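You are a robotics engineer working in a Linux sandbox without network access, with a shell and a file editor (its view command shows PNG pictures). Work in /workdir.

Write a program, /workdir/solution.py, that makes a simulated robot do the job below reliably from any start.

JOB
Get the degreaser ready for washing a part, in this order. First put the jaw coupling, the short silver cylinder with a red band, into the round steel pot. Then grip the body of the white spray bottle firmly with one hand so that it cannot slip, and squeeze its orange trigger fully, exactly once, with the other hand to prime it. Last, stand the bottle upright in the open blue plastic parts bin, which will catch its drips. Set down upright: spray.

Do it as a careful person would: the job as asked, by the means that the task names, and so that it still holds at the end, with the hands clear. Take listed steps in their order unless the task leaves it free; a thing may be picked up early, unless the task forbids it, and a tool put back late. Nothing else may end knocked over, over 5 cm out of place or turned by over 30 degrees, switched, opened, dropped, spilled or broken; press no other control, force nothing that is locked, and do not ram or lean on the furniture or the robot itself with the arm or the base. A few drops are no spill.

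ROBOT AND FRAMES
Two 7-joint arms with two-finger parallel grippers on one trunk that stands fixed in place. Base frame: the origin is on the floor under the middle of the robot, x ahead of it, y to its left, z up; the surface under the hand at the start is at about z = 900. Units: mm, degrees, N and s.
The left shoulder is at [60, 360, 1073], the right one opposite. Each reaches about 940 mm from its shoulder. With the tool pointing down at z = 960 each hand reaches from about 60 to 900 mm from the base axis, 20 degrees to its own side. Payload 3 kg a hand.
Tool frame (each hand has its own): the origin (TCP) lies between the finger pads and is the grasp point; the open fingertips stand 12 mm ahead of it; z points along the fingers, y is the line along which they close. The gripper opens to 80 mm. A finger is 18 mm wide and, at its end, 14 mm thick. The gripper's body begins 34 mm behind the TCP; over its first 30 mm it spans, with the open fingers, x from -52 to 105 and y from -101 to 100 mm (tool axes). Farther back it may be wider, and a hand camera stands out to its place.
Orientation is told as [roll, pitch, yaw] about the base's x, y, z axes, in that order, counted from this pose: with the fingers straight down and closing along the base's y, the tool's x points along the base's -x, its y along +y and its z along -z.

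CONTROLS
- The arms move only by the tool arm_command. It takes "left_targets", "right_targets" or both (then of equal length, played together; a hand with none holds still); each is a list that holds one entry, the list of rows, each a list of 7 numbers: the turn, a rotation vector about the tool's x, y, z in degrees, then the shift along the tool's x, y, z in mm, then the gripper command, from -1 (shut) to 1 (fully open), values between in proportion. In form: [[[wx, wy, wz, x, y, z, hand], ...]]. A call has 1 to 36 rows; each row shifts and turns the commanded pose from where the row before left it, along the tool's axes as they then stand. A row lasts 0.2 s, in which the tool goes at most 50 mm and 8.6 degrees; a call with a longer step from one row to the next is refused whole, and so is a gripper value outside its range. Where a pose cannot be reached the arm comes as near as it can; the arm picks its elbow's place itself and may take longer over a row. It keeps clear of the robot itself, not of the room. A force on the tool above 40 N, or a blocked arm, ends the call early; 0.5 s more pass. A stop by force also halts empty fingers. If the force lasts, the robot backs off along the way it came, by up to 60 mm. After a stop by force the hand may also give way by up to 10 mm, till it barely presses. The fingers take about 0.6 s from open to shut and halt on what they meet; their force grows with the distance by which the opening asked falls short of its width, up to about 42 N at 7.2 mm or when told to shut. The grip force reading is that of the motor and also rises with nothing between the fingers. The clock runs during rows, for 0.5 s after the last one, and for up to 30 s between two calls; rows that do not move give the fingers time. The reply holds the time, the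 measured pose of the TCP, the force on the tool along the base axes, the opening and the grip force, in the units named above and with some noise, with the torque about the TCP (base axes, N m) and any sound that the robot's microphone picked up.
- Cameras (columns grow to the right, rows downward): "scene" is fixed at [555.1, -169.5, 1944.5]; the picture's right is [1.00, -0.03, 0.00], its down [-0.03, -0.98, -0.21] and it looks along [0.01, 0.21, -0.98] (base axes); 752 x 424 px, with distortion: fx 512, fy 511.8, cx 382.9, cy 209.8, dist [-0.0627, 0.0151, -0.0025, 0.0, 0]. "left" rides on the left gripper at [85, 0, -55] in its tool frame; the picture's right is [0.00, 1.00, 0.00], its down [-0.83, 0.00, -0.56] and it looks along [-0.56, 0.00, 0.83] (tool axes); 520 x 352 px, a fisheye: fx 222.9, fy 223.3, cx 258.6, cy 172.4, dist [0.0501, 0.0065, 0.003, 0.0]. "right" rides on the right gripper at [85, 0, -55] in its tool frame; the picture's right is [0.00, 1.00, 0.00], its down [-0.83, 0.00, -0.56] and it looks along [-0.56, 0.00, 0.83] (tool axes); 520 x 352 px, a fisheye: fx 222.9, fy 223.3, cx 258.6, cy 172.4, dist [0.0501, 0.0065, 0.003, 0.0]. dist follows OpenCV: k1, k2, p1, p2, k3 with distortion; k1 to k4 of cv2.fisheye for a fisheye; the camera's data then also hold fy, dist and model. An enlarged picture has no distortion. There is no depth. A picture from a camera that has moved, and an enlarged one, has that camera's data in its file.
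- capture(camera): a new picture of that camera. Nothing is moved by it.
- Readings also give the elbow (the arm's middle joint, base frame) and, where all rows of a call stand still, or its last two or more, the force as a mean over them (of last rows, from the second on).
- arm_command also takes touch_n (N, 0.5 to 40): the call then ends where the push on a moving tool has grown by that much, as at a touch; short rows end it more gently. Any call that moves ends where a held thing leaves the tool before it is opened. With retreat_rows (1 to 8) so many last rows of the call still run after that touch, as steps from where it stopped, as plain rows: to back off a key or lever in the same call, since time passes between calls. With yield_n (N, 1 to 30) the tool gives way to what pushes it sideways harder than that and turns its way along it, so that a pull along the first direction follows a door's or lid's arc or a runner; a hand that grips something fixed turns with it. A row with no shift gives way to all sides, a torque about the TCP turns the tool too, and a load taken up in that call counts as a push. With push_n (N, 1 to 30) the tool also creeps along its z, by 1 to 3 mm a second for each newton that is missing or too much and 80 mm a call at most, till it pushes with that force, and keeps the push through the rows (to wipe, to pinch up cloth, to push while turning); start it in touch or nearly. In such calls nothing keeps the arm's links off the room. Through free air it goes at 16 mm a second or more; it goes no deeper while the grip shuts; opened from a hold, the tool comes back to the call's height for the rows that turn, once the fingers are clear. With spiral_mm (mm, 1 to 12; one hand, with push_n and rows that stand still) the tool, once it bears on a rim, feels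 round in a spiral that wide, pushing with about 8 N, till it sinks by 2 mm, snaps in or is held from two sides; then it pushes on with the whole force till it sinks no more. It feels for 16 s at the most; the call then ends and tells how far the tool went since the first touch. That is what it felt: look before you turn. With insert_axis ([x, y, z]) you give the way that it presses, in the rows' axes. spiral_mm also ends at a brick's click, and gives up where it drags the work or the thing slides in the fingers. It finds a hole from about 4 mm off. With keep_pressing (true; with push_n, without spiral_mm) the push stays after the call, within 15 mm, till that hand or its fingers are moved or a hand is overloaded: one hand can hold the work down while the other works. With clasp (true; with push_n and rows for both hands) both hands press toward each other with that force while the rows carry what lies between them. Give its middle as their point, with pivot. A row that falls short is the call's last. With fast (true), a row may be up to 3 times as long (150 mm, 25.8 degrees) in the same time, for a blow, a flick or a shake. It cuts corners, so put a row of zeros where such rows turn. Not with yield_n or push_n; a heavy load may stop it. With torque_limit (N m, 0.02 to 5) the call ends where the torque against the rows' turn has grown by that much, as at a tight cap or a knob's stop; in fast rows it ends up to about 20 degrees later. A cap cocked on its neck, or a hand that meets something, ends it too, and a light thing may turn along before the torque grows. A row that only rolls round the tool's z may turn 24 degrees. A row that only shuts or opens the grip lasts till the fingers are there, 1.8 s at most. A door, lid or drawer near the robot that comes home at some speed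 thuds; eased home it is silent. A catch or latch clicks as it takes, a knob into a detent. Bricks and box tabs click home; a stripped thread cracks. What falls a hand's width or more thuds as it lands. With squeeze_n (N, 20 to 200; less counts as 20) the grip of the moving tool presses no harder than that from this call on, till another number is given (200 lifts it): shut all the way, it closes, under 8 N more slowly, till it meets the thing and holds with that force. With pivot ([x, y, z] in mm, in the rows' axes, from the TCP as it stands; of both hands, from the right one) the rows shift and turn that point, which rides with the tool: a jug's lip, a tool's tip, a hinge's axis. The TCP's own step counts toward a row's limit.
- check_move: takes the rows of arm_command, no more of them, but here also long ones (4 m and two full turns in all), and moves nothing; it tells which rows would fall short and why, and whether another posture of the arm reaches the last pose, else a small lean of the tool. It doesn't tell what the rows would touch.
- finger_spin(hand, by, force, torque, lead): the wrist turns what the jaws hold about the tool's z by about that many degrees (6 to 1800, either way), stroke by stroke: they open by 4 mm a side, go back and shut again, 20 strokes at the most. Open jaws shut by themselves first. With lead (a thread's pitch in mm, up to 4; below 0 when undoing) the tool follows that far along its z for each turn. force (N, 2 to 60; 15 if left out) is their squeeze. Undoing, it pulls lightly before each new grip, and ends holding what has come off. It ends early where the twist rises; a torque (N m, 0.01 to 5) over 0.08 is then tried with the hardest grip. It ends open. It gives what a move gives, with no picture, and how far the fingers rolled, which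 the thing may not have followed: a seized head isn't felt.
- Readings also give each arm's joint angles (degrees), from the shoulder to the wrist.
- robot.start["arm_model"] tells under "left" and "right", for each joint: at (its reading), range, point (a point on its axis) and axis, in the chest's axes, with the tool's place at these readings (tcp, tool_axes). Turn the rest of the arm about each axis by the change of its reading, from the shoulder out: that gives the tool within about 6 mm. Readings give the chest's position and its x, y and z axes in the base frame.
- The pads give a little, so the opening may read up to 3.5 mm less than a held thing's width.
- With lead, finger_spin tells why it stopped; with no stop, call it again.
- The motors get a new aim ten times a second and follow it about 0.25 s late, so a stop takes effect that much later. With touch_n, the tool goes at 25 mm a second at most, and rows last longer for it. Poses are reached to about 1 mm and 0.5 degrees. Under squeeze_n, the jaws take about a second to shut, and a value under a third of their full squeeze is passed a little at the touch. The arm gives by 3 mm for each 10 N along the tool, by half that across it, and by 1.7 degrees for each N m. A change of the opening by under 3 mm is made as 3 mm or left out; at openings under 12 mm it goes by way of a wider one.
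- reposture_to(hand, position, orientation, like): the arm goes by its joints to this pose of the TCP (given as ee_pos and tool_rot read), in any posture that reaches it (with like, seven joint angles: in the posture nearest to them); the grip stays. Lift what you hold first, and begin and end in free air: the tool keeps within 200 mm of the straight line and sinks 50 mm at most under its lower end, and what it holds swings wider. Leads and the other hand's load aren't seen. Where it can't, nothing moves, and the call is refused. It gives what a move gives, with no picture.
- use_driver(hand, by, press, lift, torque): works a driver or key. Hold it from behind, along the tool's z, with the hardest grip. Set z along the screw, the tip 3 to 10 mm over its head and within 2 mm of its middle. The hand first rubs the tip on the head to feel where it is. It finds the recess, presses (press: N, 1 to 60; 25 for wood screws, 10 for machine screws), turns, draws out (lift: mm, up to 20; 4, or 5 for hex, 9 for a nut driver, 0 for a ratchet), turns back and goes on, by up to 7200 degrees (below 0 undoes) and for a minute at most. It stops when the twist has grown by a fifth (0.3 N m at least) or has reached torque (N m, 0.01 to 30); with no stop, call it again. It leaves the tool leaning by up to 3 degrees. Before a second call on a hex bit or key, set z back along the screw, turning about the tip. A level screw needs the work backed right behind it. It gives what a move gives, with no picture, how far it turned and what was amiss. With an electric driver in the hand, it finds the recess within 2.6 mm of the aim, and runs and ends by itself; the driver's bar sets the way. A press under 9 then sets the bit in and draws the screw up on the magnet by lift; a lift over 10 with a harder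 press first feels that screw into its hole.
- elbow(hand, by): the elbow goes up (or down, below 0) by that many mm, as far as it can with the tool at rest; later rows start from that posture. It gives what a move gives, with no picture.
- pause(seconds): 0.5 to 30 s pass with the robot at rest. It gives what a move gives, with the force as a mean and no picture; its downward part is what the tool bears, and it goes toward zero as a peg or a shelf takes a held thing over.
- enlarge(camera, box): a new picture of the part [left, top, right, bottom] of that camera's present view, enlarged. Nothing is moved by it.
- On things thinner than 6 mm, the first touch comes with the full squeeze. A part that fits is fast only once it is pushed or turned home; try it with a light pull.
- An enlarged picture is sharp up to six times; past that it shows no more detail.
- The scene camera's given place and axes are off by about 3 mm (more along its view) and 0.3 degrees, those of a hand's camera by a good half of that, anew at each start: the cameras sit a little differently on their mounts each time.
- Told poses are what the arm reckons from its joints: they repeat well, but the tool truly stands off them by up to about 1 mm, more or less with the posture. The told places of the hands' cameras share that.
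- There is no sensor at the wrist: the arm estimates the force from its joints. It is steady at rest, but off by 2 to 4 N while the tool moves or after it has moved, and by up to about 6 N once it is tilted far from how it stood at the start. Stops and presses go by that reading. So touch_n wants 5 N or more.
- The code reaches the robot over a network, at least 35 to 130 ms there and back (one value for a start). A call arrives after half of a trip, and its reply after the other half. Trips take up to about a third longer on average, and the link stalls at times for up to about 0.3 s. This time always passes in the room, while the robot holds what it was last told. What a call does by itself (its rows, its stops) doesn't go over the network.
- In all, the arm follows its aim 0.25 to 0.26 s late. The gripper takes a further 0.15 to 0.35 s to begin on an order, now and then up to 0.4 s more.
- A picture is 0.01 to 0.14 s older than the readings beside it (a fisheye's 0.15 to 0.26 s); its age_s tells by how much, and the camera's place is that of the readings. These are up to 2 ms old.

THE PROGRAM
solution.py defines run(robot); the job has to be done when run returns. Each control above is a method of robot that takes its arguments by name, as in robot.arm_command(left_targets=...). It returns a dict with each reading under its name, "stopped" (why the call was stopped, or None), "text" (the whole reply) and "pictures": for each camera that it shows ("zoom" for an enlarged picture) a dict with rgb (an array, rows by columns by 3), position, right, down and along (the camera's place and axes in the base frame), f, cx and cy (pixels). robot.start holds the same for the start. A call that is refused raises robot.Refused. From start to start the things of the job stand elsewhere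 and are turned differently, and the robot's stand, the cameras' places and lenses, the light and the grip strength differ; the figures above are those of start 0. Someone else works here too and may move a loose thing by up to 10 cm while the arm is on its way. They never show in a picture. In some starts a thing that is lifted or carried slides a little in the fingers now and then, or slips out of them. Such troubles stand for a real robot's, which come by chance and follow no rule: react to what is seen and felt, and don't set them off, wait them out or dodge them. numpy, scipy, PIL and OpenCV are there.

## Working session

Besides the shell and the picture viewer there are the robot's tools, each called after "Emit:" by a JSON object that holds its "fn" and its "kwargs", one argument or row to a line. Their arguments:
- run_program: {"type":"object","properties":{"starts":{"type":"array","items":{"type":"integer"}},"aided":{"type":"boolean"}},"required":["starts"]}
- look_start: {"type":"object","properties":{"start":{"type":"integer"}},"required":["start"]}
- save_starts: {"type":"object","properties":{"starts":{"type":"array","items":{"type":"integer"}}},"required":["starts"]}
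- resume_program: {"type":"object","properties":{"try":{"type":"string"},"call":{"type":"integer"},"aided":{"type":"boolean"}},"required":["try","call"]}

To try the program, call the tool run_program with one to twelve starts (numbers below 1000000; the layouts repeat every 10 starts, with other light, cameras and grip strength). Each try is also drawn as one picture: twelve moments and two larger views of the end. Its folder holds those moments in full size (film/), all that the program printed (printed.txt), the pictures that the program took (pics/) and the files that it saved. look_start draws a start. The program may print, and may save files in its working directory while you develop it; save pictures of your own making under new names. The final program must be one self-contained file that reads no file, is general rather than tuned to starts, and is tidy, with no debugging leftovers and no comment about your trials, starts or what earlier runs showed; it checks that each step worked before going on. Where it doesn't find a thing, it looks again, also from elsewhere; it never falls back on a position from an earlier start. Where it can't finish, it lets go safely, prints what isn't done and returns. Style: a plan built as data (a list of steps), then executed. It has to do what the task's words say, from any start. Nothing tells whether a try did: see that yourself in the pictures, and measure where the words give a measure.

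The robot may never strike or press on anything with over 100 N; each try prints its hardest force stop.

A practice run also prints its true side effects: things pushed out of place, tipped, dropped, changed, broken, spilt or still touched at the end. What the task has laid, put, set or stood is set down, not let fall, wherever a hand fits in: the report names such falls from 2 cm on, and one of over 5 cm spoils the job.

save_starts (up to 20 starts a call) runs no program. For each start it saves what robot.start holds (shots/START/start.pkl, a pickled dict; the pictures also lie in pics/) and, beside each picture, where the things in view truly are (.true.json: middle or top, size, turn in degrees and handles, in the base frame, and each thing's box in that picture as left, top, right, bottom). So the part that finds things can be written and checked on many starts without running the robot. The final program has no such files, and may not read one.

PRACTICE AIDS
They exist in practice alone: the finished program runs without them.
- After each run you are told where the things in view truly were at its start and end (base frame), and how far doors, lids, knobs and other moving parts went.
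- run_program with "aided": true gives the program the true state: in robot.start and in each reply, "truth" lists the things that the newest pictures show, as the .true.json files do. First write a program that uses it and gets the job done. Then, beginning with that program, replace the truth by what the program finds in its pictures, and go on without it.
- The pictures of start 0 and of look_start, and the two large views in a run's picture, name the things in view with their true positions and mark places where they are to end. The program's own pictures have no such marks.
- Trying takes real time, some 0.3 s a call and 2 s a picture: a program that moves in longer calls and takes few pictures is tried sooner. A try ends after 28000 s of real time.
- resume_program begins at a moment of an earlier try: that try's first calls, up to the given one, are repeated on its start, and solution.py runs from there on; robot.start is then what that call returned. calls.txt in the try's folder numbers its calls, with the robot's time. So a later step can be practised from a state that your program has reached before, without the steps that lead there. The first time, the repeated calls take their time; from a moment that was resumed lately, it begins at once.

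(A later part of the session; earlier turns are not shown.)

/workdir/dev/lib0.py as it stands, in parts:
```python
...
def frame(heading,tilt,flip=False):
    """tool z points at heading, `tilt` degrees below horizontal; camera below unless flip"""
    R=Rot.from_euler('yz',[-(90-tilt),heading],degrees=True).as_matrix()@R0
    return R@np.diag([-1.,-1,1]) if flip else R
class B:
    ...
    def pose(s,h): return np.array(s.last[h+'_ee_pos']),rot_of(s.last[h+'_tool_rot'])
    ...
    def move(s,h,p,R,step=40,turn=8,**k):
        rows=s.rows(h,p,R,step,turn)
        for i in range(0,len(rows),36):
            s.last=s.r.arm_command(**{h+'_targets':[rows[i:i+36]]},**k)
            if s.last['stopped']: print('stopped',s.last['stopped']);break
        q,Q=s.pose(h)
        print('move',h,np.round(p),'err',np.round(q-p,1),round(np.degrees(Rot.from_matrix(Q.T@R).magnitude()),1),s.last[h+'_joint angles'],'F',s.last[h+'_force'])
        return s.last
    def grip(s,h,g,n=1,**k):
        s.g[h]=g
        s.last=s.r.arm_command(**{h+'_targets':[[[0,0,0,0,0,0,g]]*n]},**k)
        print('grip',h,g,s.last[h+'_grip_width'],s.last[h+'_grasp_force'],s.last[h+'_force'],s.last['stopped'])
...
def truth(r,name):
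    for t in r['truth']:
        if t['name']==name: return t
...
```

View /tmp/v.png

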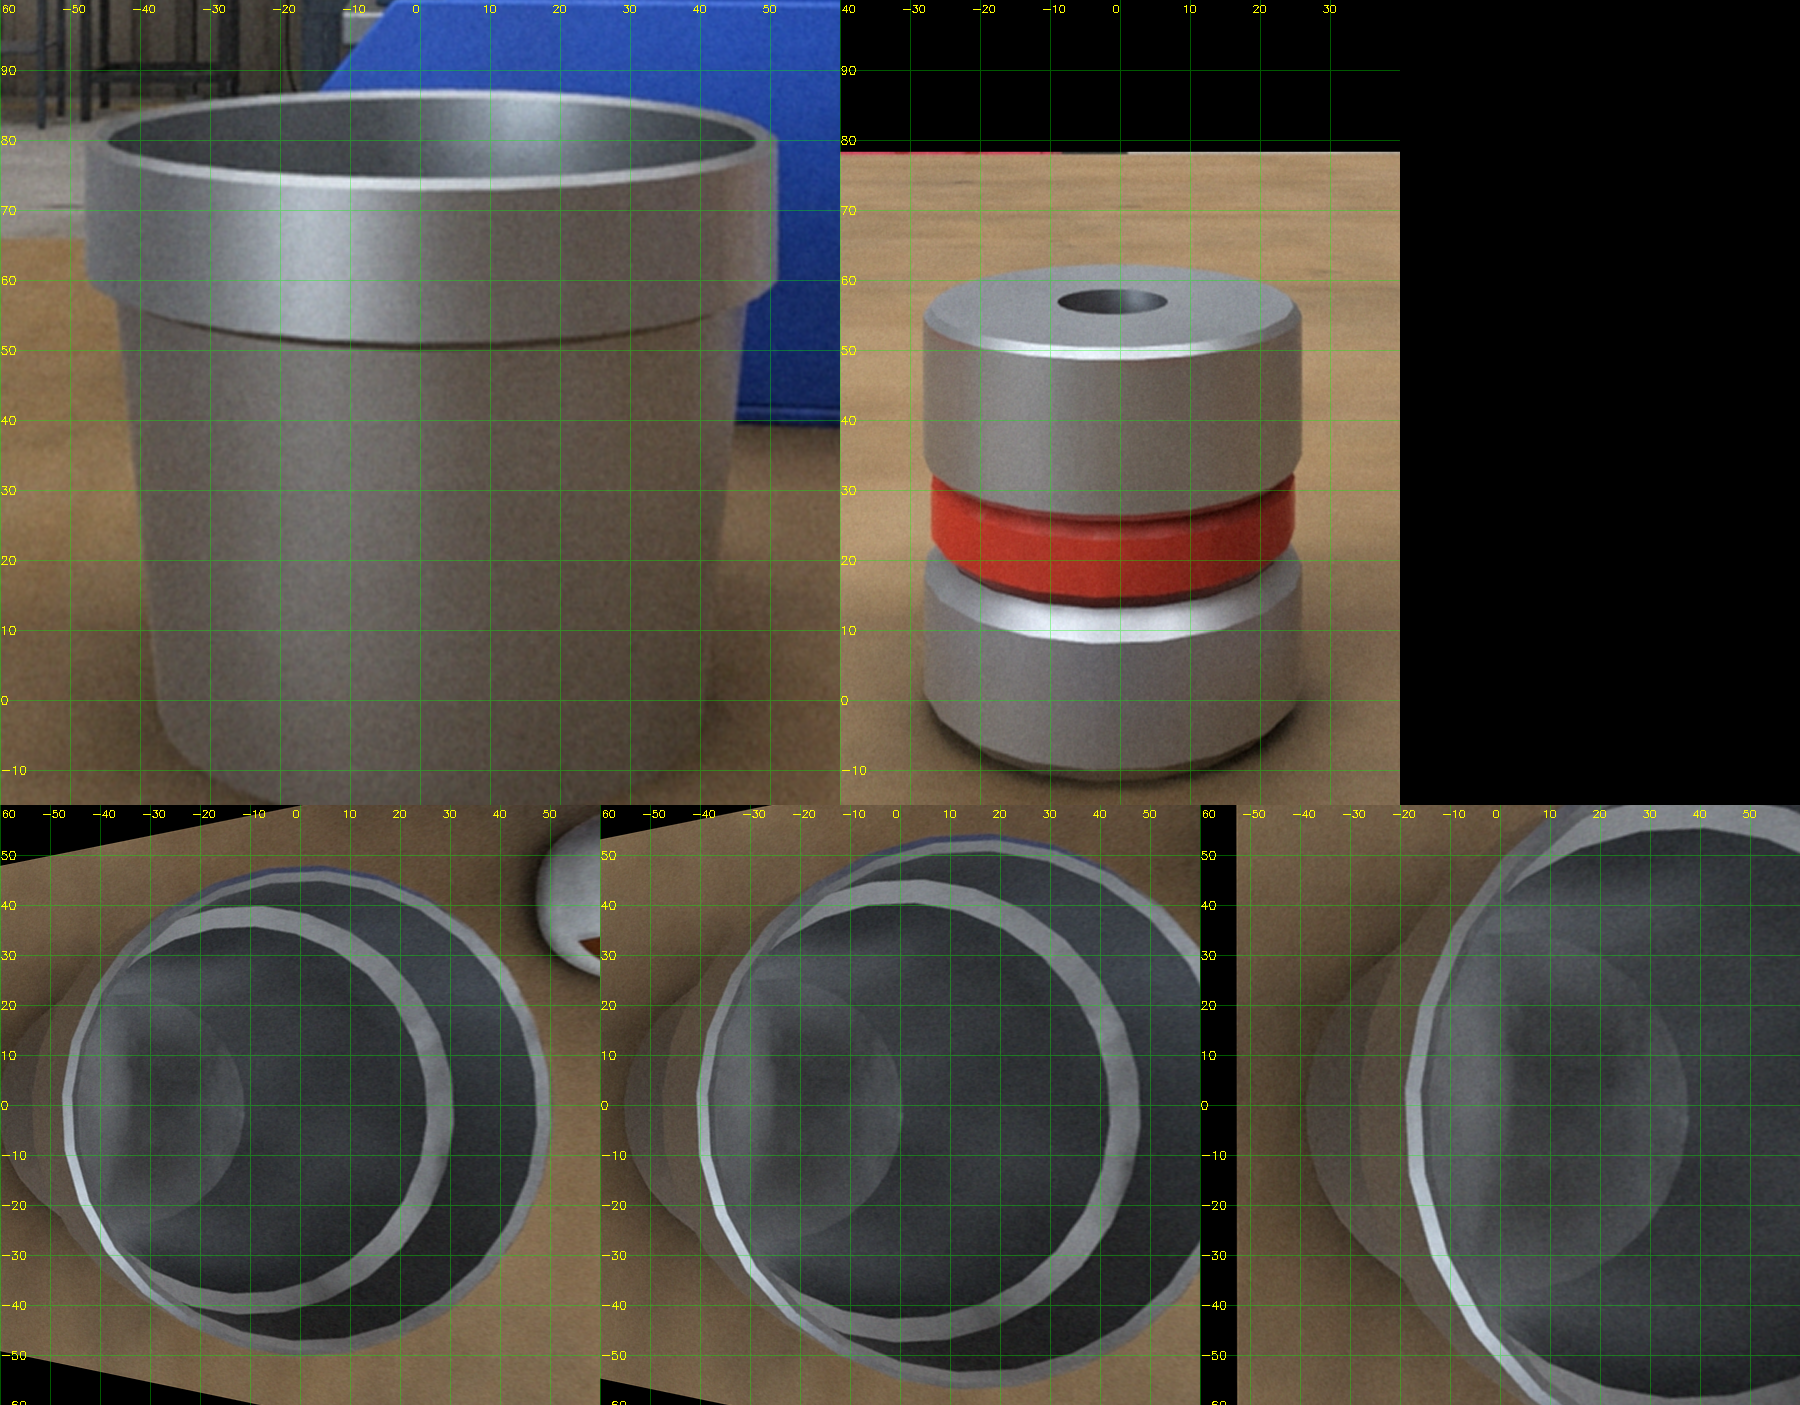

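View /tmp/v2.png

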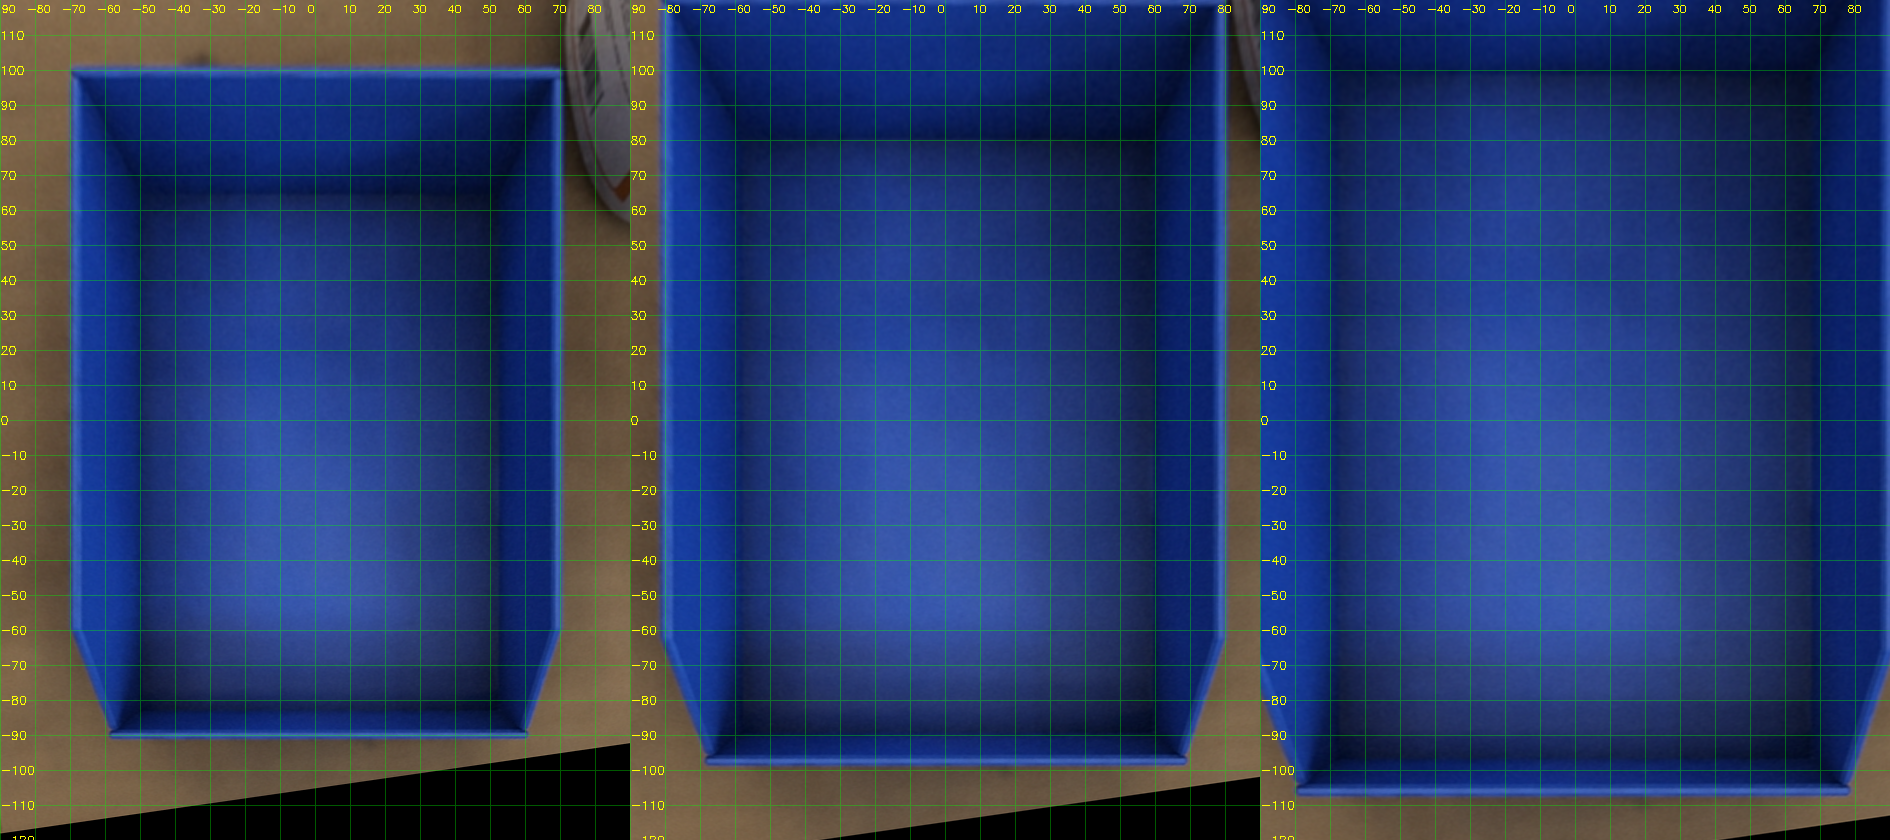

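```bash
cd /workdir; cat > dev/kin0.py <<'E'
import sys; sys.path.insert(0,'dev')
from lib0 import *
S=pickle.load(open('shots/0/start.pkl','rb'))
class Arm:
    def __init__(s,m):
        s.at=np.radians(m['at']); s.pt=np.array(m['point'])+[0,0,1073]; s.ax=np.array(m['axis']); s.ax/=np.linalg.norm(s.ax,axis=1)[:,None]
        s.tcp=np.array(m['tcp'])+[0,0,1073]; s.R=Rot.from_matrix(np.array(m['tool_axes']).T).as_matrix(); s.rng=np.radians(m['range'])
    def fk(s,q):
        R=np.eye(3);t=np.zeros(3);P=[];A=[]
        for i in range(7):
            P.append(R@s.pt[i]+t);A.append(R@s.ax[i])
            r=Rot.from_rotvec(s.ax[i]*(q[i]-s.at[i])).as_matrix()
            t=t+R@(s.pt[i]-r@s.pt[i]); R=R@r
        p=R@s.tcp+t; P=np.array(P);A=np.array(A)
        J=np.vstack([np.cross(A,p-P).T/1000,A.T])
        return p,R@s.R,J,P,A
    def track(s,q,p1,R1,W=np.ones(7),k=0,home=None,n=30):
        p0,Ra,*_=s.fk(q); rv=Rot.from_matrix(Ra.T@R1).as_rotvec(); q=q.copy()
        for i in range(1,n+1):
            pt=p0+(p1-p0)*i/n; Rt=Ra@Rot.from_rotvec(rv*i/n).as_matrix()
            for it in range(2):
                p,R,J,*_=s.fk(q); e=np.r_[(pt-p)/1000,Rot.from_matrix(Rt@R.T).as_rotvec()]
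                Jp=(W[:,None]*J.T)@np.linalg.inv((J*W)@J.T+1e-8*np.eye(6))
                q+=Jp@e
                if it==0 and k: q+=(np.eye(7)-Jp@J)@(k*(home-q))
        return q
if __name__=='__main__':
    seqs=[('right',[([700,-150,1250],(90,60),[5.9, 17.8, 5.1, 73.6, 28.1, 83.5, -81.2]),([752,-120,1130],(90,34),[-0.9, 28.5, 11.1, 81.7, 54.4, 70.5, -101.3]),([752,-120,1250],(90,60),[8.4, 35.8, 5.2, 45.9, 26.0, 91.4, -75.3]),([500,-50,1250],(0,60),[15.5, -19.1, 21.4, 120.0, -13.5, 54.2, 43.1]),([530,116,1150],(0,34),[13.0, 8.0, 41.4, 111.1, -72.7, 49.0, 97.6])]),
    ('right',[([500,-250,1330],(90,34),[27.4, -24.0, -27.5, 115.2, 45.2, 85.9, -91.7]),([500,-100,1250],(0,90),[9.2, -9.0, 19.4, 101.8, 3.0, 86.7, 28.3]),([560,49,1060],(0,90),[18.0, 19.1, 24.5, 96.5, -8.6, 66.2, 44.7]),([560,-100,1100],(0,90),[7.6, 1.4, 20.0, 112.6, -0.3, 65.8, 27.6]),([574,-130,1030],(90,50),[5.3, 2.7, 10.1, 126.4, 51.2, 51.8, -107.8]),([574,-130,1100],(90,70),[7.3, -2.0, 11.8, 118.9, 22.3, 58.3, -81.8]),([600,-229,1100],(0,70),[-4.5, -9.2, 18.5, 130.7, -2.7, 38.3, 16.0]),([650,-229,1020],(0,50),[-9.2, 5.4, 16.6, 131.9, -59.8, 6.7, 64.2]),([775,-229,1060],(0,90),[-7.5, 36.9, 26.4, 70.4, -15.7, 76.1, 17.7])]),
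    ('left',[([500,200,1250],(0,90),[8.8, -16.6, 9.5, 110.1, 2.6, 86.1, 17.7]),([500,200,1250],(-90,90),[19.1, -16.1, 0.8, 109.8, 0.2, 86.3, -70.5]),([500,400,1250],(0,90),[-1.3, -21.0, -3.2, 114.5, -1.2, 86.2, -4.0]),([680,256,1200],(0,90),[5.4, 12.7, 4.8, 83.1, -1.1, 84.1, 10.3])])]
    for h,seq in seqs:
        a=Arm(S['arm_model'][h]); q=a.at
        for p,f,qr in seq:
            qp=a.track(q,np.array(p,float),frame(*f)); q=np.radians(qr)
            print(h,np.round(np.degrees(qp),1),qr,np.round(a.fk(q)[0]-p,1), 'elbow err',np.round(np.linalg.norm(a.fk(q)[3][3]-a.fk(qp)[3][3])))
E
python3 dev/kin0.py
```

```text
right [  6.1  17.9   4.8  73.4  28.2  83.6 -81.3] [5.9, 17.8, 5.1, 73.6, 28.1, 83.5, -81.2] [-0.6  0.6 -0.3] elbow err 1.0
right [  -0.4   28.4   10.5   81.8   54.5   70.5 -101.2] [-0.9, 28.5, 11.1, 81.7, 54.4, 70.5, -101.3] [ 0.5 -0.1  1. ] elbow err 1.0
right [  8.8  35.    4.4  47.3  26.7  90.8 -75.7] [8.4, 35.8, 5.2, 45.9, 26.0, 91.4, -75.3] [ 1.1 -0.3  0.2] elbow err 5.0
right [ 14.  -19.4  22.6 120.1 -12.6  54.2  42.3] [15.5, -19.1, 21.4, 120.0, -13.5, 54.2, 43.1] [ 0.4  0.4 -0.1] elbow err 3.0
right [ 13.7   7.8  40.5 111.3 -72.9  48.6  97.9] [13.0, 8.0, 41.4, 111.1, -72.7, 49.0, 97.6] [-0.3  0.3 -0.3] elbow err 1.0
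right [ 27.3 -23.9 -27.5 115.2  45.3  85.8 -91.6] [27.4, -24.0, -27.5, 115.2, 45.2, 85.9, -91.7] [-1.   0.6  0.3] elbow err 1.0
right [  9.1  -9.1  19.4 101.9   3.   86.6  28.2] [9.2, -9.0, 19.4, 101.8, 3.0, 86.7, 28.3] [0.2 0.4 0.4] elbow err 0.0
right [17.7 19.1 24.7 96.6 -8.6 66.2 44.7] [18.0, 19.1, 24.5, 96.5, -8.6, 66.2, 44.7] [-0.5  1.3  0.1] elbow err 1.0
right [  7.5   1.6  20.2 112.3  -0.6  66.2  27.9] [7.6, 1.4, 20.0, 112.6, -0.3, 65.8, 27.6] [-0.4  0.1  0.2] elbow err 1.0
right [   5.2    2.6   10.2  126.7   51.4   51.7 -108.1] [5.3, 2.7, 10.1, 126.4, 51.2, 51.8, -107.8] [ 1.1 -0.3  0.7] elbow err 1.0
right [  7.1  -1.9  11.9 118.9  22.8  58.3 -82.3] [7.3, -2.0, 11.8, 118.9, 22.3, 58.3, -81.8] [-0.4  0.2  0.5] elbow err 1.0
right [ -5.1  -9.2  19.2 130.4  -3.   38.9  16.3] [-4.5, -9.2, 18.5, 130.7, -2.7, 38.3, 16.0] [ 0.1  0.  -0.5] elbow err 1.0
right [ -8.7   5.3  15.8 132.  -61.5   6.4  65.8] [-9.2, 5.4, 16.6, 131.9, -59.8, 6.7, 64.2] [0.8 1.6 0.4] elbow err 0.0
right [ -8.1  37.1  27.3  70.3 -16.6  76.4  18.3] [-7.5, 36.9, 26.4, 70.4, -15.7, 76.1, 17.7] [-0.1  1.   0. ] elbow err 2.0
left [  8.8 -16.4   9.4 109.8   2.6  86.4  17.7] [8.8, -16.6, 9.5, 110.1, 2.6, 86.1, 17.7] [-0.8 -0.3 -0.3] elbow err 1.0
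left [ 19.1 -16.1   0.7 109.8   0.2  86.3 -70.2] [19.1, -16.1, 0.8, 109.8, 0.2, 86.3, -70.5] [-0.2 -0.5 -0. ] elbow err 0.0
left [ -1.1 -20.7  -3.3 114.1  -1.2  86.6  -4.1] [-1.3, -21.0, -3.2, 114.5, -1.2, 86.2, -4.0] [-0.5  0.7 -0.4] elbow err 2.0
left [ 5.5 12.8  4.7 82.9 -1.  84.3 10.2] [5.4, 12.7, 4.8, 83.1, -1.1, 84.1, 10.3] [-0.  -0.  -0.1] elbow err 1.0
```

```bash
cd /workdir; cat > dev/e3.py <<'E'
def run(robot):
    b=B(robot)
    def tr(tag,names=('degreaser spray','degreaser spray trigger')):
        r=robot.capture(camera='scene')
        for n in names:
            t=truth(r,n); print('   T',tag,n,t and {k:t[k] for k in t if k in('centre','yaw','tilt','now','foot_top_z')})
        return r
    t=truth(robot.start,'degreaser spray'); nu=t['yaw']+180; nu=(nu+180)%360-180
    U=np.array([np.cos(np.radians(nu)),np.sin(np.radians(nu)),0]); Z=np.array([0,0,1.])
    o=np.array([*t['centre'][:2],900.])-3.5*U
    c=np.array(truth(robot.start,'jaw coupling')['centre']); pot=np.array(truth(robot.start,'oil pot')['centre']); bn=np.array(truth(robot.start,'blue parts bin')['top'])
    G=lambda w:w/40-1
    b.move('left',[400,480,1300],frame(0,90))
    b.move('right',[630,-300,1300],frame(0,90))
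    b.move('right',[630,-300,1060],frame(-20,90))
    b.move('right',[*c[:2],1060],frame(-20,90))
    b.move('right',[*c[:2],959],frame(-20,90),step=25)
    b.grip('right',-1); print(b.last['text'])
    b.move('right',[*c[:2],1060],frame(-20,90),step=25); print(b.last['right_grip_width'],b.last['right_grasp_force'])
    b.last=robot.pause(seconds=1);print(b.last['right_force'])
    tr('lifted',['jaw coupling'])
    b.move('right',[470,-300,1060],frame(0,90))
    b.move('right',[*pot[:2],1060],frame(0,90))
    robot.capture(camera='right')
    b.move('right',[*pot[:2],995],frame(0,90),step=20)
    b.move('right',[*pot[:2],955],frame(0,90),step=3,touch_n=6); print(b.last['text'])
    tr('down',['jaw coupling','oil pot'])
    b.grip('right',G(56)); print(b.last['text'])
    tr('open',['jaw coupling','oil pot'])
    b.move('right',[*pot[:2],1080],frame(0,90),step=15)
    tr('up',['jaw coupling','oil pot']); robot.capture(camera='right')
    b.grip('right',1)
    R=frame(nu,25); p=o-26*U+90*Z
    b.move('right',p-120*R[:,2]+150*Z,frame(nu,40))
    b.move('right',p-120*R[:,2],R); robot.capture(camera='right')
    b.move('right',p,R,step=10,touch_n=8)
    tr('at body')
    b.grip('right',-1); tr('gripped')
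    Rs=frame(nu-90,15); ps=o+15.5*U+207*Z-3*Rs[:,2]
    b.move('left',ps-120*Rs[:,2]+[0,100,80],Rs)
    b.move('left',ps-100*Rs[:,2],Rs); robot.capture(camera='left')
    b.move('left',ps,Rs,step=10,touch_n=8); robot.capture(camera='left')
    tr('at trigger')
    s=float(Rs[:,1]@U)
    for w in (68,64,61,58,55,52,49,46,0):
        sh=-0.5*3*s if 52<=w<=61 else 0
        b.last=robot.arm_command(left_targets=[[[0,0,0,0,sh,0,G(w)]]+[[0,0,0,0,0,0,G(w)]]*3])
        print(w,b.last['left_grip_width'],b.last['left_grasp_force'],b.last['left_force'],b.last['right_force'],b.last['left_ee_pos'],b.last['text'].split('chest axes')[1][60:])
        tr('sq')
    robot.capture(camera='left')
    b.last=robot.arm_command(left_targets=[[[0,0,0,0,0,0,1]]*2+[[0,0,0,0,5*s,0,1]]+[[0,0,0,0,0,0,1]]*3])
    tr('released')
    b.move('left',ps-80*Rs[:,2],Rs,step=15)
    b.grip('right',1); b.move('right',p-120*R[:,2],R,step=20); b.move('right',[450,-350,1250],frame(0,60))
    tr('free')
    pn=o+191*Z-3*Rs[:,2]
    b.grip('left',G(56))
    b.move('left',pn-6*Z-80*Rs[:,2],Rs); b.move('left',pn-6*Z,Rs,step=10,touch_n=8); tr('at neck')
    b.grip('left',G(40)); b.move('left',pn,Rs,step=5); b.grip('left',-1); tr('neck gripped')
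    b.move('left',pn+115*Z,Rs,step=15); tr('lifted'); print(b.last['text'])
    for i in range(4):
        b.grip('left',-1,n=2); print(b.last['left_ee_pos'],b.last['left_tool_rot'])
    b.last=robot.pause(seconds=1);print(b.last['left_force'],b.last['left_wrist_torque'])
    Rb=frame(-45,15); pb=bn+191*Z-3*Rb[:,2]
    b.move('left',pb+111*Z,Rb,step=25,turn=5); tr('over bin')
    b.move('left',pb+15*Z,Rb,step=15)
    b.move('left',pb-10*Z,Rb,step=3,touch_n=6); tr('down'); print(b.last['text'])
    b.grip('left',G(40)); tr('opened'); p,R=b.pose('left')
    b.move('left',p-80*R[:,2],R,step=10); tr('end')
E
cat dev/lib0.py dev/e3.py > solution.py
```

```text
(no output)
```

Emit:
{"fn": "run_program", "kwargs": {
  "starts": [9],
  "aided": true
}}

```text
start 9: the program ran to its end; ended at 117 s after 84 calls; force stops 0; side effects: oil pot was pushed out of place; degreaser is still touched; picture: runs/005_start9/film.png
truly, at the start (base frame, mm): jaw coupling middle [770.0, -253.0, 928.0], turned -48.0 degrees; oil pot middle [469.0, 163.0, 940.0], turned 77.0 degrees; degreaser spray middle [706.0, -118.0, 1035.0], turned -170.0 degrees; degreaser spray trigger middle [743.0, -111.0, 1125.0], turned to -0.0 degrees (shut 0.0, open 20.0); blue parts bin top [675.0, 209.0, 904.0], turned -15.0 degrees; belt pulley middle [600.0, -253.0, 915.0], turned -93.0 degrees; blue parts bin middle [675.0, 209.0, 945.0], turned -15.0 degrees; sponge middle [370.0, -270.0, 916.0]; housing blank middle [350.0, 170.0, 915.0], turned -93.0 degrees; hand file middle [750.0, -550.0, 911.0], turned -93.0 degrees; housing blank middle [350.0, -70.0, 915.0], turned -79.0 degrees; housing blank middle [350.0, 50.0, 915.0], turned -86.0 degrees
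truly, at the end (base frame, mm): jaw coupling middle [838.0, -263.0, 928.0], turned -46.0 degrees; oil pot middle [626.0, -148.0, 940.0], turned 91.0 degrees; degreaser spray middle [658.0, 275.0, 1043.0], turned -137.0 degrees; degreaser spray trigger middle [683.0, 332.0, 1118.0], turned to -0.0 degrees (shut 0.0, open 20.0); blue parts bin top [675.0, 209.0, 904.0], turned -15.0 degrees; blue parts bin middle [675.0, 209.0, 945.0], turned -15.0 degrees; housing blank middle [350.0, 170.0, 915.0], turned -93.0 degrees; sponge middle [370.0, -270.0, 916.0]; belt pulley middle [600.0, -253.0, 915.0], turned -93.0 degrees; bow shackle middle [470.0, -556.0, 910.0], turned -86.0 degrees; housing blank middle [350.0, 50.0, 915.0], turned -86.0 degrees; bow shackle middle [350.0, -556.0, 910.0], turned -93.0 degrees; housing blank middle [350.0, -70.0, 915.0], turned -79.0 degrees
truly, parts that move: degreaser spray trigger turns from 0 (shut) to 20 (open) degrees: -0 at the start, -0 to -0 on the way, -0 at the end
5] [-0.7, -75.2, -79.3]
[0.1, 0.1, -8.5] [-0.01, 0.12, -0.17]
move left [ 673.  211. 1207.] err [-2.3  0.1  1.1] 0.5 [35.9, -7.3, -24.7, 123.0, 100.8, 31.6, -115.7] F [-1.1, -0.6, -7.5]
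   T over bin degreaser spray {'centre': [677.0, 232.0, 1124.0], 'yaw': -135.0, 'tilt': 11, 'foot_top_z': [980.0, 1269.0]}
   T over bin degreaser spray trigger {'centre': [720.0, 261.0, 1207.0], 'now': -0.0}
move left [ 673.  211. 1111.] err [-0.5  0.1  3. ] 0.4 [34.0, 0.3, -25.6, 126.8, 114.6, 39.4, -131.6] F [-2.7, -1.6, 1.5]
stopped stopped in row 8 (left hand): the force on the tool changed by as much as was asked; the commanded pose now lies on the row's line, as far along as the tool got
move left [ 673.  211. 1086.] err [ 0.7 -0.9  9.9] 0.3 [33.7, 2.1, -25.6, 127.2, 116.7, 40.9, -133.8] F [-2.4, -0.8, 2.4]
   T down degreaser spray {'centre': [686.0, 231.0, 1044.0], 'yaw': -133.0, 'tilt': 11, 'foot_top_z': [899.0, 1188.0]}
   T down degreaser spray trigger {'centre': [728.0, 263.0, 1126.0], 'now': -0.0}
time_s: 112.6
left_ee_pos: [673.7, 210.1, 1095.7]
left_tool_rot: [1.2, -75.0, -46.3]
left_force: [-2.4, -0.8, 2.4]
left_wrist_torque: [0.34, 0.16, -0.03]
left_grip_width: 0.0
left_grasp_force: 33.1
left_joint angles: [33.7, 2.1, -25.6, 127.2, 116.7, 40.9, -133.8]
left_elbow: [151.0, 342.1, 1386.0]
right_ee_pos: [448.3, -348.5, 1250.3]
right_tool_rot: [0.1, -30.2, -0.3]
right_force: [1.2, -0.3, -2.7]
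right_wrist_torque: [0.01, -0.09, -0.14]
right_grip_width: 79.3
right_grasp_force: 0.2
right_joint angles: [71.5, -72.0, -36.7, 139.4, -58.1, 84.2, 46.2]
right_elbow: [18.0, -641.0, 1233.9]
left joints allow a turn about the tool's z of: [70.0, -250.0]
chest position: [-0.0, -0.1, 1072.8]
chest axes: [[1.0, 0.0, 0.0], [0.0, 1.0, 0.0], [0.0, 0.0, 1.0]]
stopped in row 8 (left hand): the force on the tool changed by as much as was asked; the commanded pose now lies on the row's line, as far along as the tool got
grip left 0.0 39.9 0.0 [-1.5, -0.5, 2.5] None
   T opened degreaser spray {'centre': [699.0, 243.0, 1045.0], 'yaw': -131.0, 'tilt': 18, 'foot_top_z': [897.0, 1192.0]}
   T opened degreaser spray trigger {'centre': [747.0, 282.0, 1120.0], 'now': -0.0}
move left [ 619.  265. 1117.] err [-0.5  0.1 -0.7] 0.1 [30.3, -10.8, -27.3, 137.7, 108.0, 40.6, -131.8] F [-0.8, 0.1, 0.0]
   T end degreaser spray {'centre': [658.0, 275.0, 1043.0], 'yaw': -137.0, 'tilt': 21, 'foot_top_z': [896.0, 1190.0]}
   T end degreaser spray trigger {'centre': [683.0, 332.0, 1118.0], 'now': -0.0}
```

```bash
cd /workdir; grep -v -E "^(left_|right_|chest|time_s|left joints|right joints)" runs/005_start9/printed.txt | cut -c1-220
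```

```text
move left [ 400  480 1300] err [-1.2 -0.1 -0.2] 0.2 [-2.8, -33.7, -11.0, 116.6, -6.0, 96.4, -12.7] F [-0.9, 0.5, 0.4]
move right [ 630 -300 1300] err [-0.1 -0.1  0.1] 0.2 [4.7, 5.6, 1.4, 77.6, -0.1, 96.6, 6.1] F [0.3, 3.4, -2.2]
move right [ 630 -300 1060] err [-1.4 -0.4  0.2] 0.1 [5.0, 4.8, 1.1, 114.2, -0.1, 61.1, 26.2] F [0.5, 0.7, 1.1]
move right [ 770. -253. 1060.] err [-0.2  0.8 -0.5] 0.3 [7.3, 32.5, 1.9, 73.8, -1.2, 74.0, 29.3] F [-0.5, -1.1, -2.9]
move right [ 770. -253.  959.] err [0.7 0.7 0.7] 0.1 [7.3, 36.5, 1.7, 82.1, -1.2, 61.5, 29.3] F [1.2, 0.8, -0.9]
grip right -1 0.0 32.4 [0.2, 3.0, 1.0] None
move right [ 770. -253. 1060.] err [-0.2  0.8 -0.2] 0.4 [7.4, 32.2, 1.8, 74.3, -1.1, 73.5, 28.8] F [1.5, 0.5, -2.8]
0.0 33.1
[1.4, -0.2, -2.4]
   T lifted jaw coupling {'centre': [838.0, -263.0, 928.0], 'yaw': -46.0, 'tilt': 0, 'foot_top_z': [900.0, 956.0]}
move right [ 470 -300 1060] err [-0.1  0.1  0.8] 0.4 [6.1, -22.4, 2.1, 143.7, 0.8, 58.7, 8.1] F [1.6, 1.5, -0.8]
move right [ 469.  163. 1060.] err [-1.7  1.   0.1] 0.1 [30.1, 22.9, 26.3, 91.5, -10.7, 68.2, 58.7] F [0.4, -0.5, -1.8]
move right [469. 163. 995.] err [-0.1  0.   0.8] 0.5 [30.3, 26.0, 25.2, 96.6, -12.3, 60.0, 59.0] F [3.2, 2.4, -0.4]
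move right [469. 163. 955.] err [ 0.4 -0.1 -0.8] 0.2 [31.0, 28.8, 24.1, 98.7, -13.7, 55.3, 60.3] F [0.7, 1.3, 0.9]
   T down jaw coupling {'centre': [838.0, -263.0, 928.0], 'yaw': -46.0, 'tilt': 0, 'foot_top_z': [900.0, 956.0]}
   T down oil pot {'centre': [469.0, 163.0, 940.0], 'yaw': 77.0, 'tilt': 0, 'foot_top_z': [900.0, 980.0]}
grip right 0.3999999999999999 35.8 0.1 [0.8, 1.3, 1.1] None
   T open jaw coupling {'centre': [838.0, -263.0, 928.0], 'yaw': -46.0, 'tilt': 0, 'foot_top_z': [900.0, 956.0]}
   T open oil pot {'centre': [469.0, 163.0, 940.0], 'yaw': 77.0, 'tilt': 0, 'foot_top_z': [900.0, 980.0]}
move right [ 469.  163. 1080.] err [-0.7  0.2  1.1] 0.4 [30.8, 21.8, 25.5, 89.8, -10.2, 70.4, 58.2] F [1.4, 1.3, -3.6]
   T up jaw coupling {'centre': [838.0, -263.0, 928.0], 'yaw': -46.0, 'tilt': 0, 'foot_top_z': [900.0, 956.0]}
   T up oil pot {'centre': [468.0, 163.0, 1066.0], 'yaw': 77.0, 'tilt': 1, 'foot_top_z': [1026.0, 1107.0]}
grip right 1 35.9 0.0 [0.1, 1.1, 0.0] None
move right [ 570. -142. 1191.] err [-0.5  0.  -0. ] 0.3 [11.4, -19.7, 9.2, 140.5, -30.8, 11.3, 38.9] F [3.4, 0.7, -4.2]
move right [ 570. -142. 1041.] err [-0.  -0.2  0.6] 0.1 [106.3, -50.3, -80.6, 145.2, -137.0, 51.1, 105.5] F [1.8, 0.2, -3.0]
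stopped stopped in row 8 (right hand): the force on the tool changed by as much as was asked; the commanded pose now lies on the row's line, as far along as the tool got
move right [ 677. -123.  990.] err [-51.2  -9.6  24.6] 0.2 [117.7, -55.8, -91.6, 135.7, -142.4, 51.7, 102.7] F [1.9, 0.5, -5.8]
   T at body degreaser spray {'centre': [734.0, -111.0, 1035.0], 'yaw': -174.0, 'tilt': 0, 'foot_top_z': [900.0, 1170.0]}
   T at body degreaser spray trigger {'centre': [771.0, -107.0, 1125.0], 'now': -0.0}
grip right -1 0.0 33.6 [1.2, 0.5, -1.5] None
   T gripped degreaser spray {'centre': [734.0, -111.0, 1035.0], 'yaw': -174.0, 'tilt': 0, 'foot_top_z': [900.0, 1170.0]}
   T gripped degreaser spray trigger {'centre': [771.0, -107.0, 1125.0], 'now': -0.0}
move left [ 697.  101. 1219.] err [ 0.4  0.1 -1.2] 0.3 [33.3, 12.3, -27.2, 101.0, 86.7, 71.5, -108.6] F [-1.0, 0.5, -0.8]
move left [ 701.  -18. 1134.] err [-0.1 -0.4  1.3] 0.2 [37.8, 22.2, -19.9, 97.9, 96.5, 60.7, -114.8] F [-0.7, 0.4, 0.3]
move left [ 717. -113. 1108.] err [-0.1  0.2 -0.1] 0.3 [41.7, 33.9, -17.7, 84.3, 100.9, 55.0, -112.1] F [-1.1, 1.9, 0.1]
   T at trigger degreaser spray {'centre': [736.0, -121.0, 1036.0], 'yaw': -175.0, 'tilt': 5, 'foot_top_z': [899.0, 1173.0]}
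   T at trigger degreaser spray trigger {'centre': [773.0, -126.0, 1126.0], 'now': -0.0}
68 68.0 0.1 [-0.8, 1.2, 0.1] [2.1, -0.5, -4.0] [717.3, -112.6, 1107.7] 
   T sq degreaser spray {'centre': [734.0, -109.0, 1035.0], 'yaw': -179.0, 'tilt': 0, 'foot_top_z': [900.0, 1170.0]}
   T sq degreaser spray trigger {'centre': [770.0, -109.0, 1125.0], 'now': -0.0}
64 64.0 0.1 [-0.9, 1.1, 0.1] [2.0, -0.5, -3.9] [717.3, -112.6, 1107.7] 
   T sq degreaser spray {'centre': [734.0, -109.0, 1035.0], 'yaw': -179.0, 'tilt': 0, 'foot_top_z': [900.0, 1170.0]}
   T sq degreaser spray trigger {'centre': [770.0, -109.0, 1125.0], 'now': -0.0}
61 61.0 1.0 [1.2, 1.4, 0.7] [1.8, -0.6, -4.0] [716.0, -113.0, 1108.0] 
   T sq degreaser spray {'centre': [733.0, -110.0, 1035.0], 'yaw': -179.0, 'tilt': 0, 'foot_top_z': [900.0, 1170.0]}
   T sq degreaser spray trigger {'centre': [769.0, -109.0, 1126.0], 'now': -0.0}
58 58.3 0.8 [1.4, 0.9, 0.7] [1.9, -0.7, -4.0] [714.6, -113.3, 1108.1] 
   T sq degreaser spray {'centre': [731.0, -110.0, 1036.0], 'yaw': -179.0, 'tilt': 1, 'foot_top_z': [900.0, 1172.0]}
   T sq degreaser spray trigger {'centre': [766.0, -110.0, 1127.0], 'now': -0.0}
55 55.5 0.7 [1.6, 0.9, 0.7] [2.1, -0.7, -4.0] [713.3, -113.6, 1108.4] 
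   T sq degreaser spray {'centre': [729.0, -110.0, 1036.0], 'yaw': -179.0, 'tilt': 2, 'foot_top_z': [899.0, 1173.0]}
   T sq degreaser spray trigger {'centre': [763.0, -110.0, 1128.0], 'now': -0.0}
52 52.7 0.9 [1.4, 0.7, 0.6] [2.0, -0.6, -3.8] [711.9, -113.3, 1108.1] 
   T sq degreaser spray {'centre': [727.0, -111.0, 1037.0], 'yaw': -179.0, 'tilt': 3, 'foot_top_z': [899.0, 1174.0]}
   T sq degreaser spray trigger {'centre': [760.0, -111.0, 1128.0], 'now': -0.0}
49 48.8 0.6 [1.6, 1.0, 1.1] [2.1, -0.8, -3.8] [711.9, -114.4, 1108.2] 
   T sq degreaser spray {'centre': [726.0, -111.0, 1037.0], 'yaw': -179.0, 'tilt': 3, 'foot_top_z': [899.0, 1175.0]}
   T sq degreaser spray trigger {'centre': [758.0, -112.0, 1129.0], 'now': -0.0}
46 46.0 0.5 [1.2, 0.5, 0.7] [2.2, -0.8, -3.9] [711.8, -113.9, 1108.1] 
   T sq degreaser spray {'centre': [725.0, -111.0, 1037.0], 'yaw': -179.0, 'tilt': 4, 'foot_top_z': [899.0, 1176.0]}
   T sq degreaser spray trigger {'centre': [756.0, -111.0, 1130.0], 'now': -0.0}
0 32.9 42.4 [1.2, 0.5, 2.6] [2.0, -0.8, -4.1] [712.3, -113.5, 1108.3] 
   T sq degreaser spray {'centre': [721.0, -112.0, 1038.0], 'yaw': -179.0, 'tilt': 5, 'foot_top_z': [898.0, 1178.0]}
   T sq degreaser spray trigger {'centre': [750.0, -112.0, 1131.0], 'now': -0.0}
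   T released degreaser spray {'centre': [736.0, -109.0, 1036.0], 'yaw': -179.0, 'tilt': 1, 'foot_top_z': [899.0, 1172.0]}
   T released degreaser spray trigger {'centre': [775.0, -108.0, 1125.0], 'now': -0.0}
move left [ 704.  -37. 1128.] err [-0.4 -0.   0.6] 0.1 [40.0, 24.6, -21.2, 95.5, 97.8, 60.5, -114.3] F [-0.2, -0.6, -1.0]
grip right 1 79.3 0.1 [0.8, 1.0, -4.6] None
move right [ 570. -142. 1041.] err [ 0.3 -0.6 -0.3] 0.5 [106.9, -54.0, -81.1, 145.5, -137.1, 53.0, 102.7] F [2.1, 1.6, -3.7]
move right [ 450 -350 1250] err [-1.9  1.7 -0.3] 0.4 [71.6, -72.2, -36.7, 139.6, -58.2, 84.1, 46.2] F [0.6, 3.2, -2.8]
   T free degreaser spray {'centre': [734.0, -110.0, 1035.0], 'yaw': -177.0, 'tilt': 0, 'foot_top_z': [900.0, 1170.0]}
   T free degreaser spray trigger {'centre': [771.0, -107.0, 1125.0], 'now': -0.0}
grip left 0.3999999999999999 55.7 0.0 [-0.8, 0.2, -0.4] None
move left [ 689.  -40. 1106.] err [ 0.4 -0.2  0.3] 0.1 [40.4, 23.8, -20.2, 99.3, 99.8, 59.6, -118.0] F [-0.2, 0.2, 0.1]
move left [ 702. -116. 1086.] err [ 0.2  0.4 -0.2] 0.1 [42.2, 33.0, -16.7, 88.0, 102.7, 54.3, -115.9] F [-1.0, 2.5, 1.0]
   T at neck degreaser spray {'centre': [736.0, -131.0, 1037.0], 'yaw': -176.0, 'tilt': 9, 'foot_top_z': [899.0, 1175.0]}
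   T at neck degreaser spray trigger {'centre': [774.0, -143.0, 1126.0], 'now': -0.0}
grip left 0.0 39.7 0.0 [-0.7, 2.1, 1.0] None
move left [ 702. -116. 1092.] err [-0.3  0.1  0.3] 0.1 [42.3, 32.5, -16.7, 88.0, 102.3, 54.1, -115.3] F [-0.5, 1.2, -0.6]
grip left -1 0.0 33.0 [-0.2, 0.8, -0.8] None
   T neck gripped degreaser spray {'centre': [734.0, -110.0, 1035.0], 'yaw': -176.0, 'tilt': 0, 'foot_top_z': [900.0, 1170.0]}
   T neck gripped degreaser spray trigger {'centre': [770.0, -107.0, 1125.0], 'now': -0.0}
move left [ 702. -116. 1207.] err [ 0.4  1.  -2. ] 0.2 [44.4, 27.0, -19.8, 83.0, 93.9, 53.9, -101.8] F [0.0, -0.2, -8.8]
   T lifted degreaser spray {'centre': [723.0, -102.0, 1121.0], 'yaw': -172.0, 'tilt': 9, 'foot_top_z': [978.0, 1264.0]}
   T lifted degreaser spray trigger {'centre': [771.0, -105.0, 1205.0], 'now': -0.0}
grip left -1 0.0 33.7 [-0.1, 0.1, -8.7] None
[702.4, -115.2, 1204.4] [-0.7, -75.2, -79.3]
grip left -1 0.0 33.2 [-0.1, 0.0, -8.6] None
[702.4, -115.2, 1204.5] [-0.7, -75.2, -79.3]
grip left -1 0.0 32.4 [-0.1, 0.1, -8.5] None
[702.4, -115.2, 1204.5] [-0.7, -75.2, -79.3]
grip left -1 0.0 33.2 [0.0, 0.2, -8.6] None
[702.4, -115.2, 1204.5] [-0.7, -75.2, -79.3]
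[0.1, 0.1, -8.5] [-0.01, 0.12, -0.17]
move left [ 673.  211. 1207.] err [-2.3  0.1  1.1] 0.5 [35.9, -7.3, -24.7, 123.0, 100.8, 31.6, -115.7] F [-1.1, -0.6, -7.5]
   T over bin degreaser spray {'centre': [677.0, 232.0, 1124.0], 'yaw': -135.0, 'tilt': 11, 'foot_top_z': [980.0, 1269.0]}
   T over bin degreaser spray trigger {'centre': [720.0, 261.0, 1207.0], 'now': -0.0}
move left [ 673.  211. 1111.] err [-0.5  0.1  3. ] 0.4 [34.0, 0.3, -25.6, 126.8, 114.6, 39.4, -131.6] F [-2.7, -1.6, 1.5]
stopped stopped in row 8 (left hand): the force on the tool changed by as much as was asked; the commanded pose now lies on the row's line, as far along as the tool got
move left [ 673.  211. 1086.] err [ 0.7 -0.9  9.9] 0.3 [33.7, 2.1, -25.6, 127.2, 116.7, 40.9, -133.8] F [-2.4, -0.8, 2.4]
   T down degreaser spray {'centre': [686.0, 231.0, 1044.0], 'yaw': -133.0, 'tilt': 11, 'foot_top_z': [899.0, 1188.0]}
   T down degreaser spray trigger {'centre': [728.0, 263.0, 1126.0], 'now': -0.0}
stopped in row 8 (left hand): the force on the tool changed by as much as was asked; the commanded pose now lies on the row's line, as far along as the tool got
grip left 0.0 39.9 0.0 [-1.5, -0.5, 2.5] None
   T opened degreaser spray {'centre': [699.0, 243.0, 1045.0], 'yaw': -131.0, 'tilt': 18, 'foot_top_z': [897.0, 1192.0]}
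   T opened degreaser spray trigger {'centre': [747.0, 282.0, 1120.0], 'now': -0.0}
move left [ 619.  265. 1117.] err [-0.5  0.1 -0.7] 0.1 [30.3, -10.8, -27.3, 137.7, 108.0, 40.6, -131.8] F [-0.8, 0.1, 0.0]
   T end degreaser spray {'centre': [658.0, 275.0, 1043.0], 'yaw': -137.0, 'tilt': 21, 'foot_top_z': [896.0, 1190.0]}
   T end degreaser spray trigger {'centre': [683.0, 332.0, 1118.0], 'now': -0.0}
```

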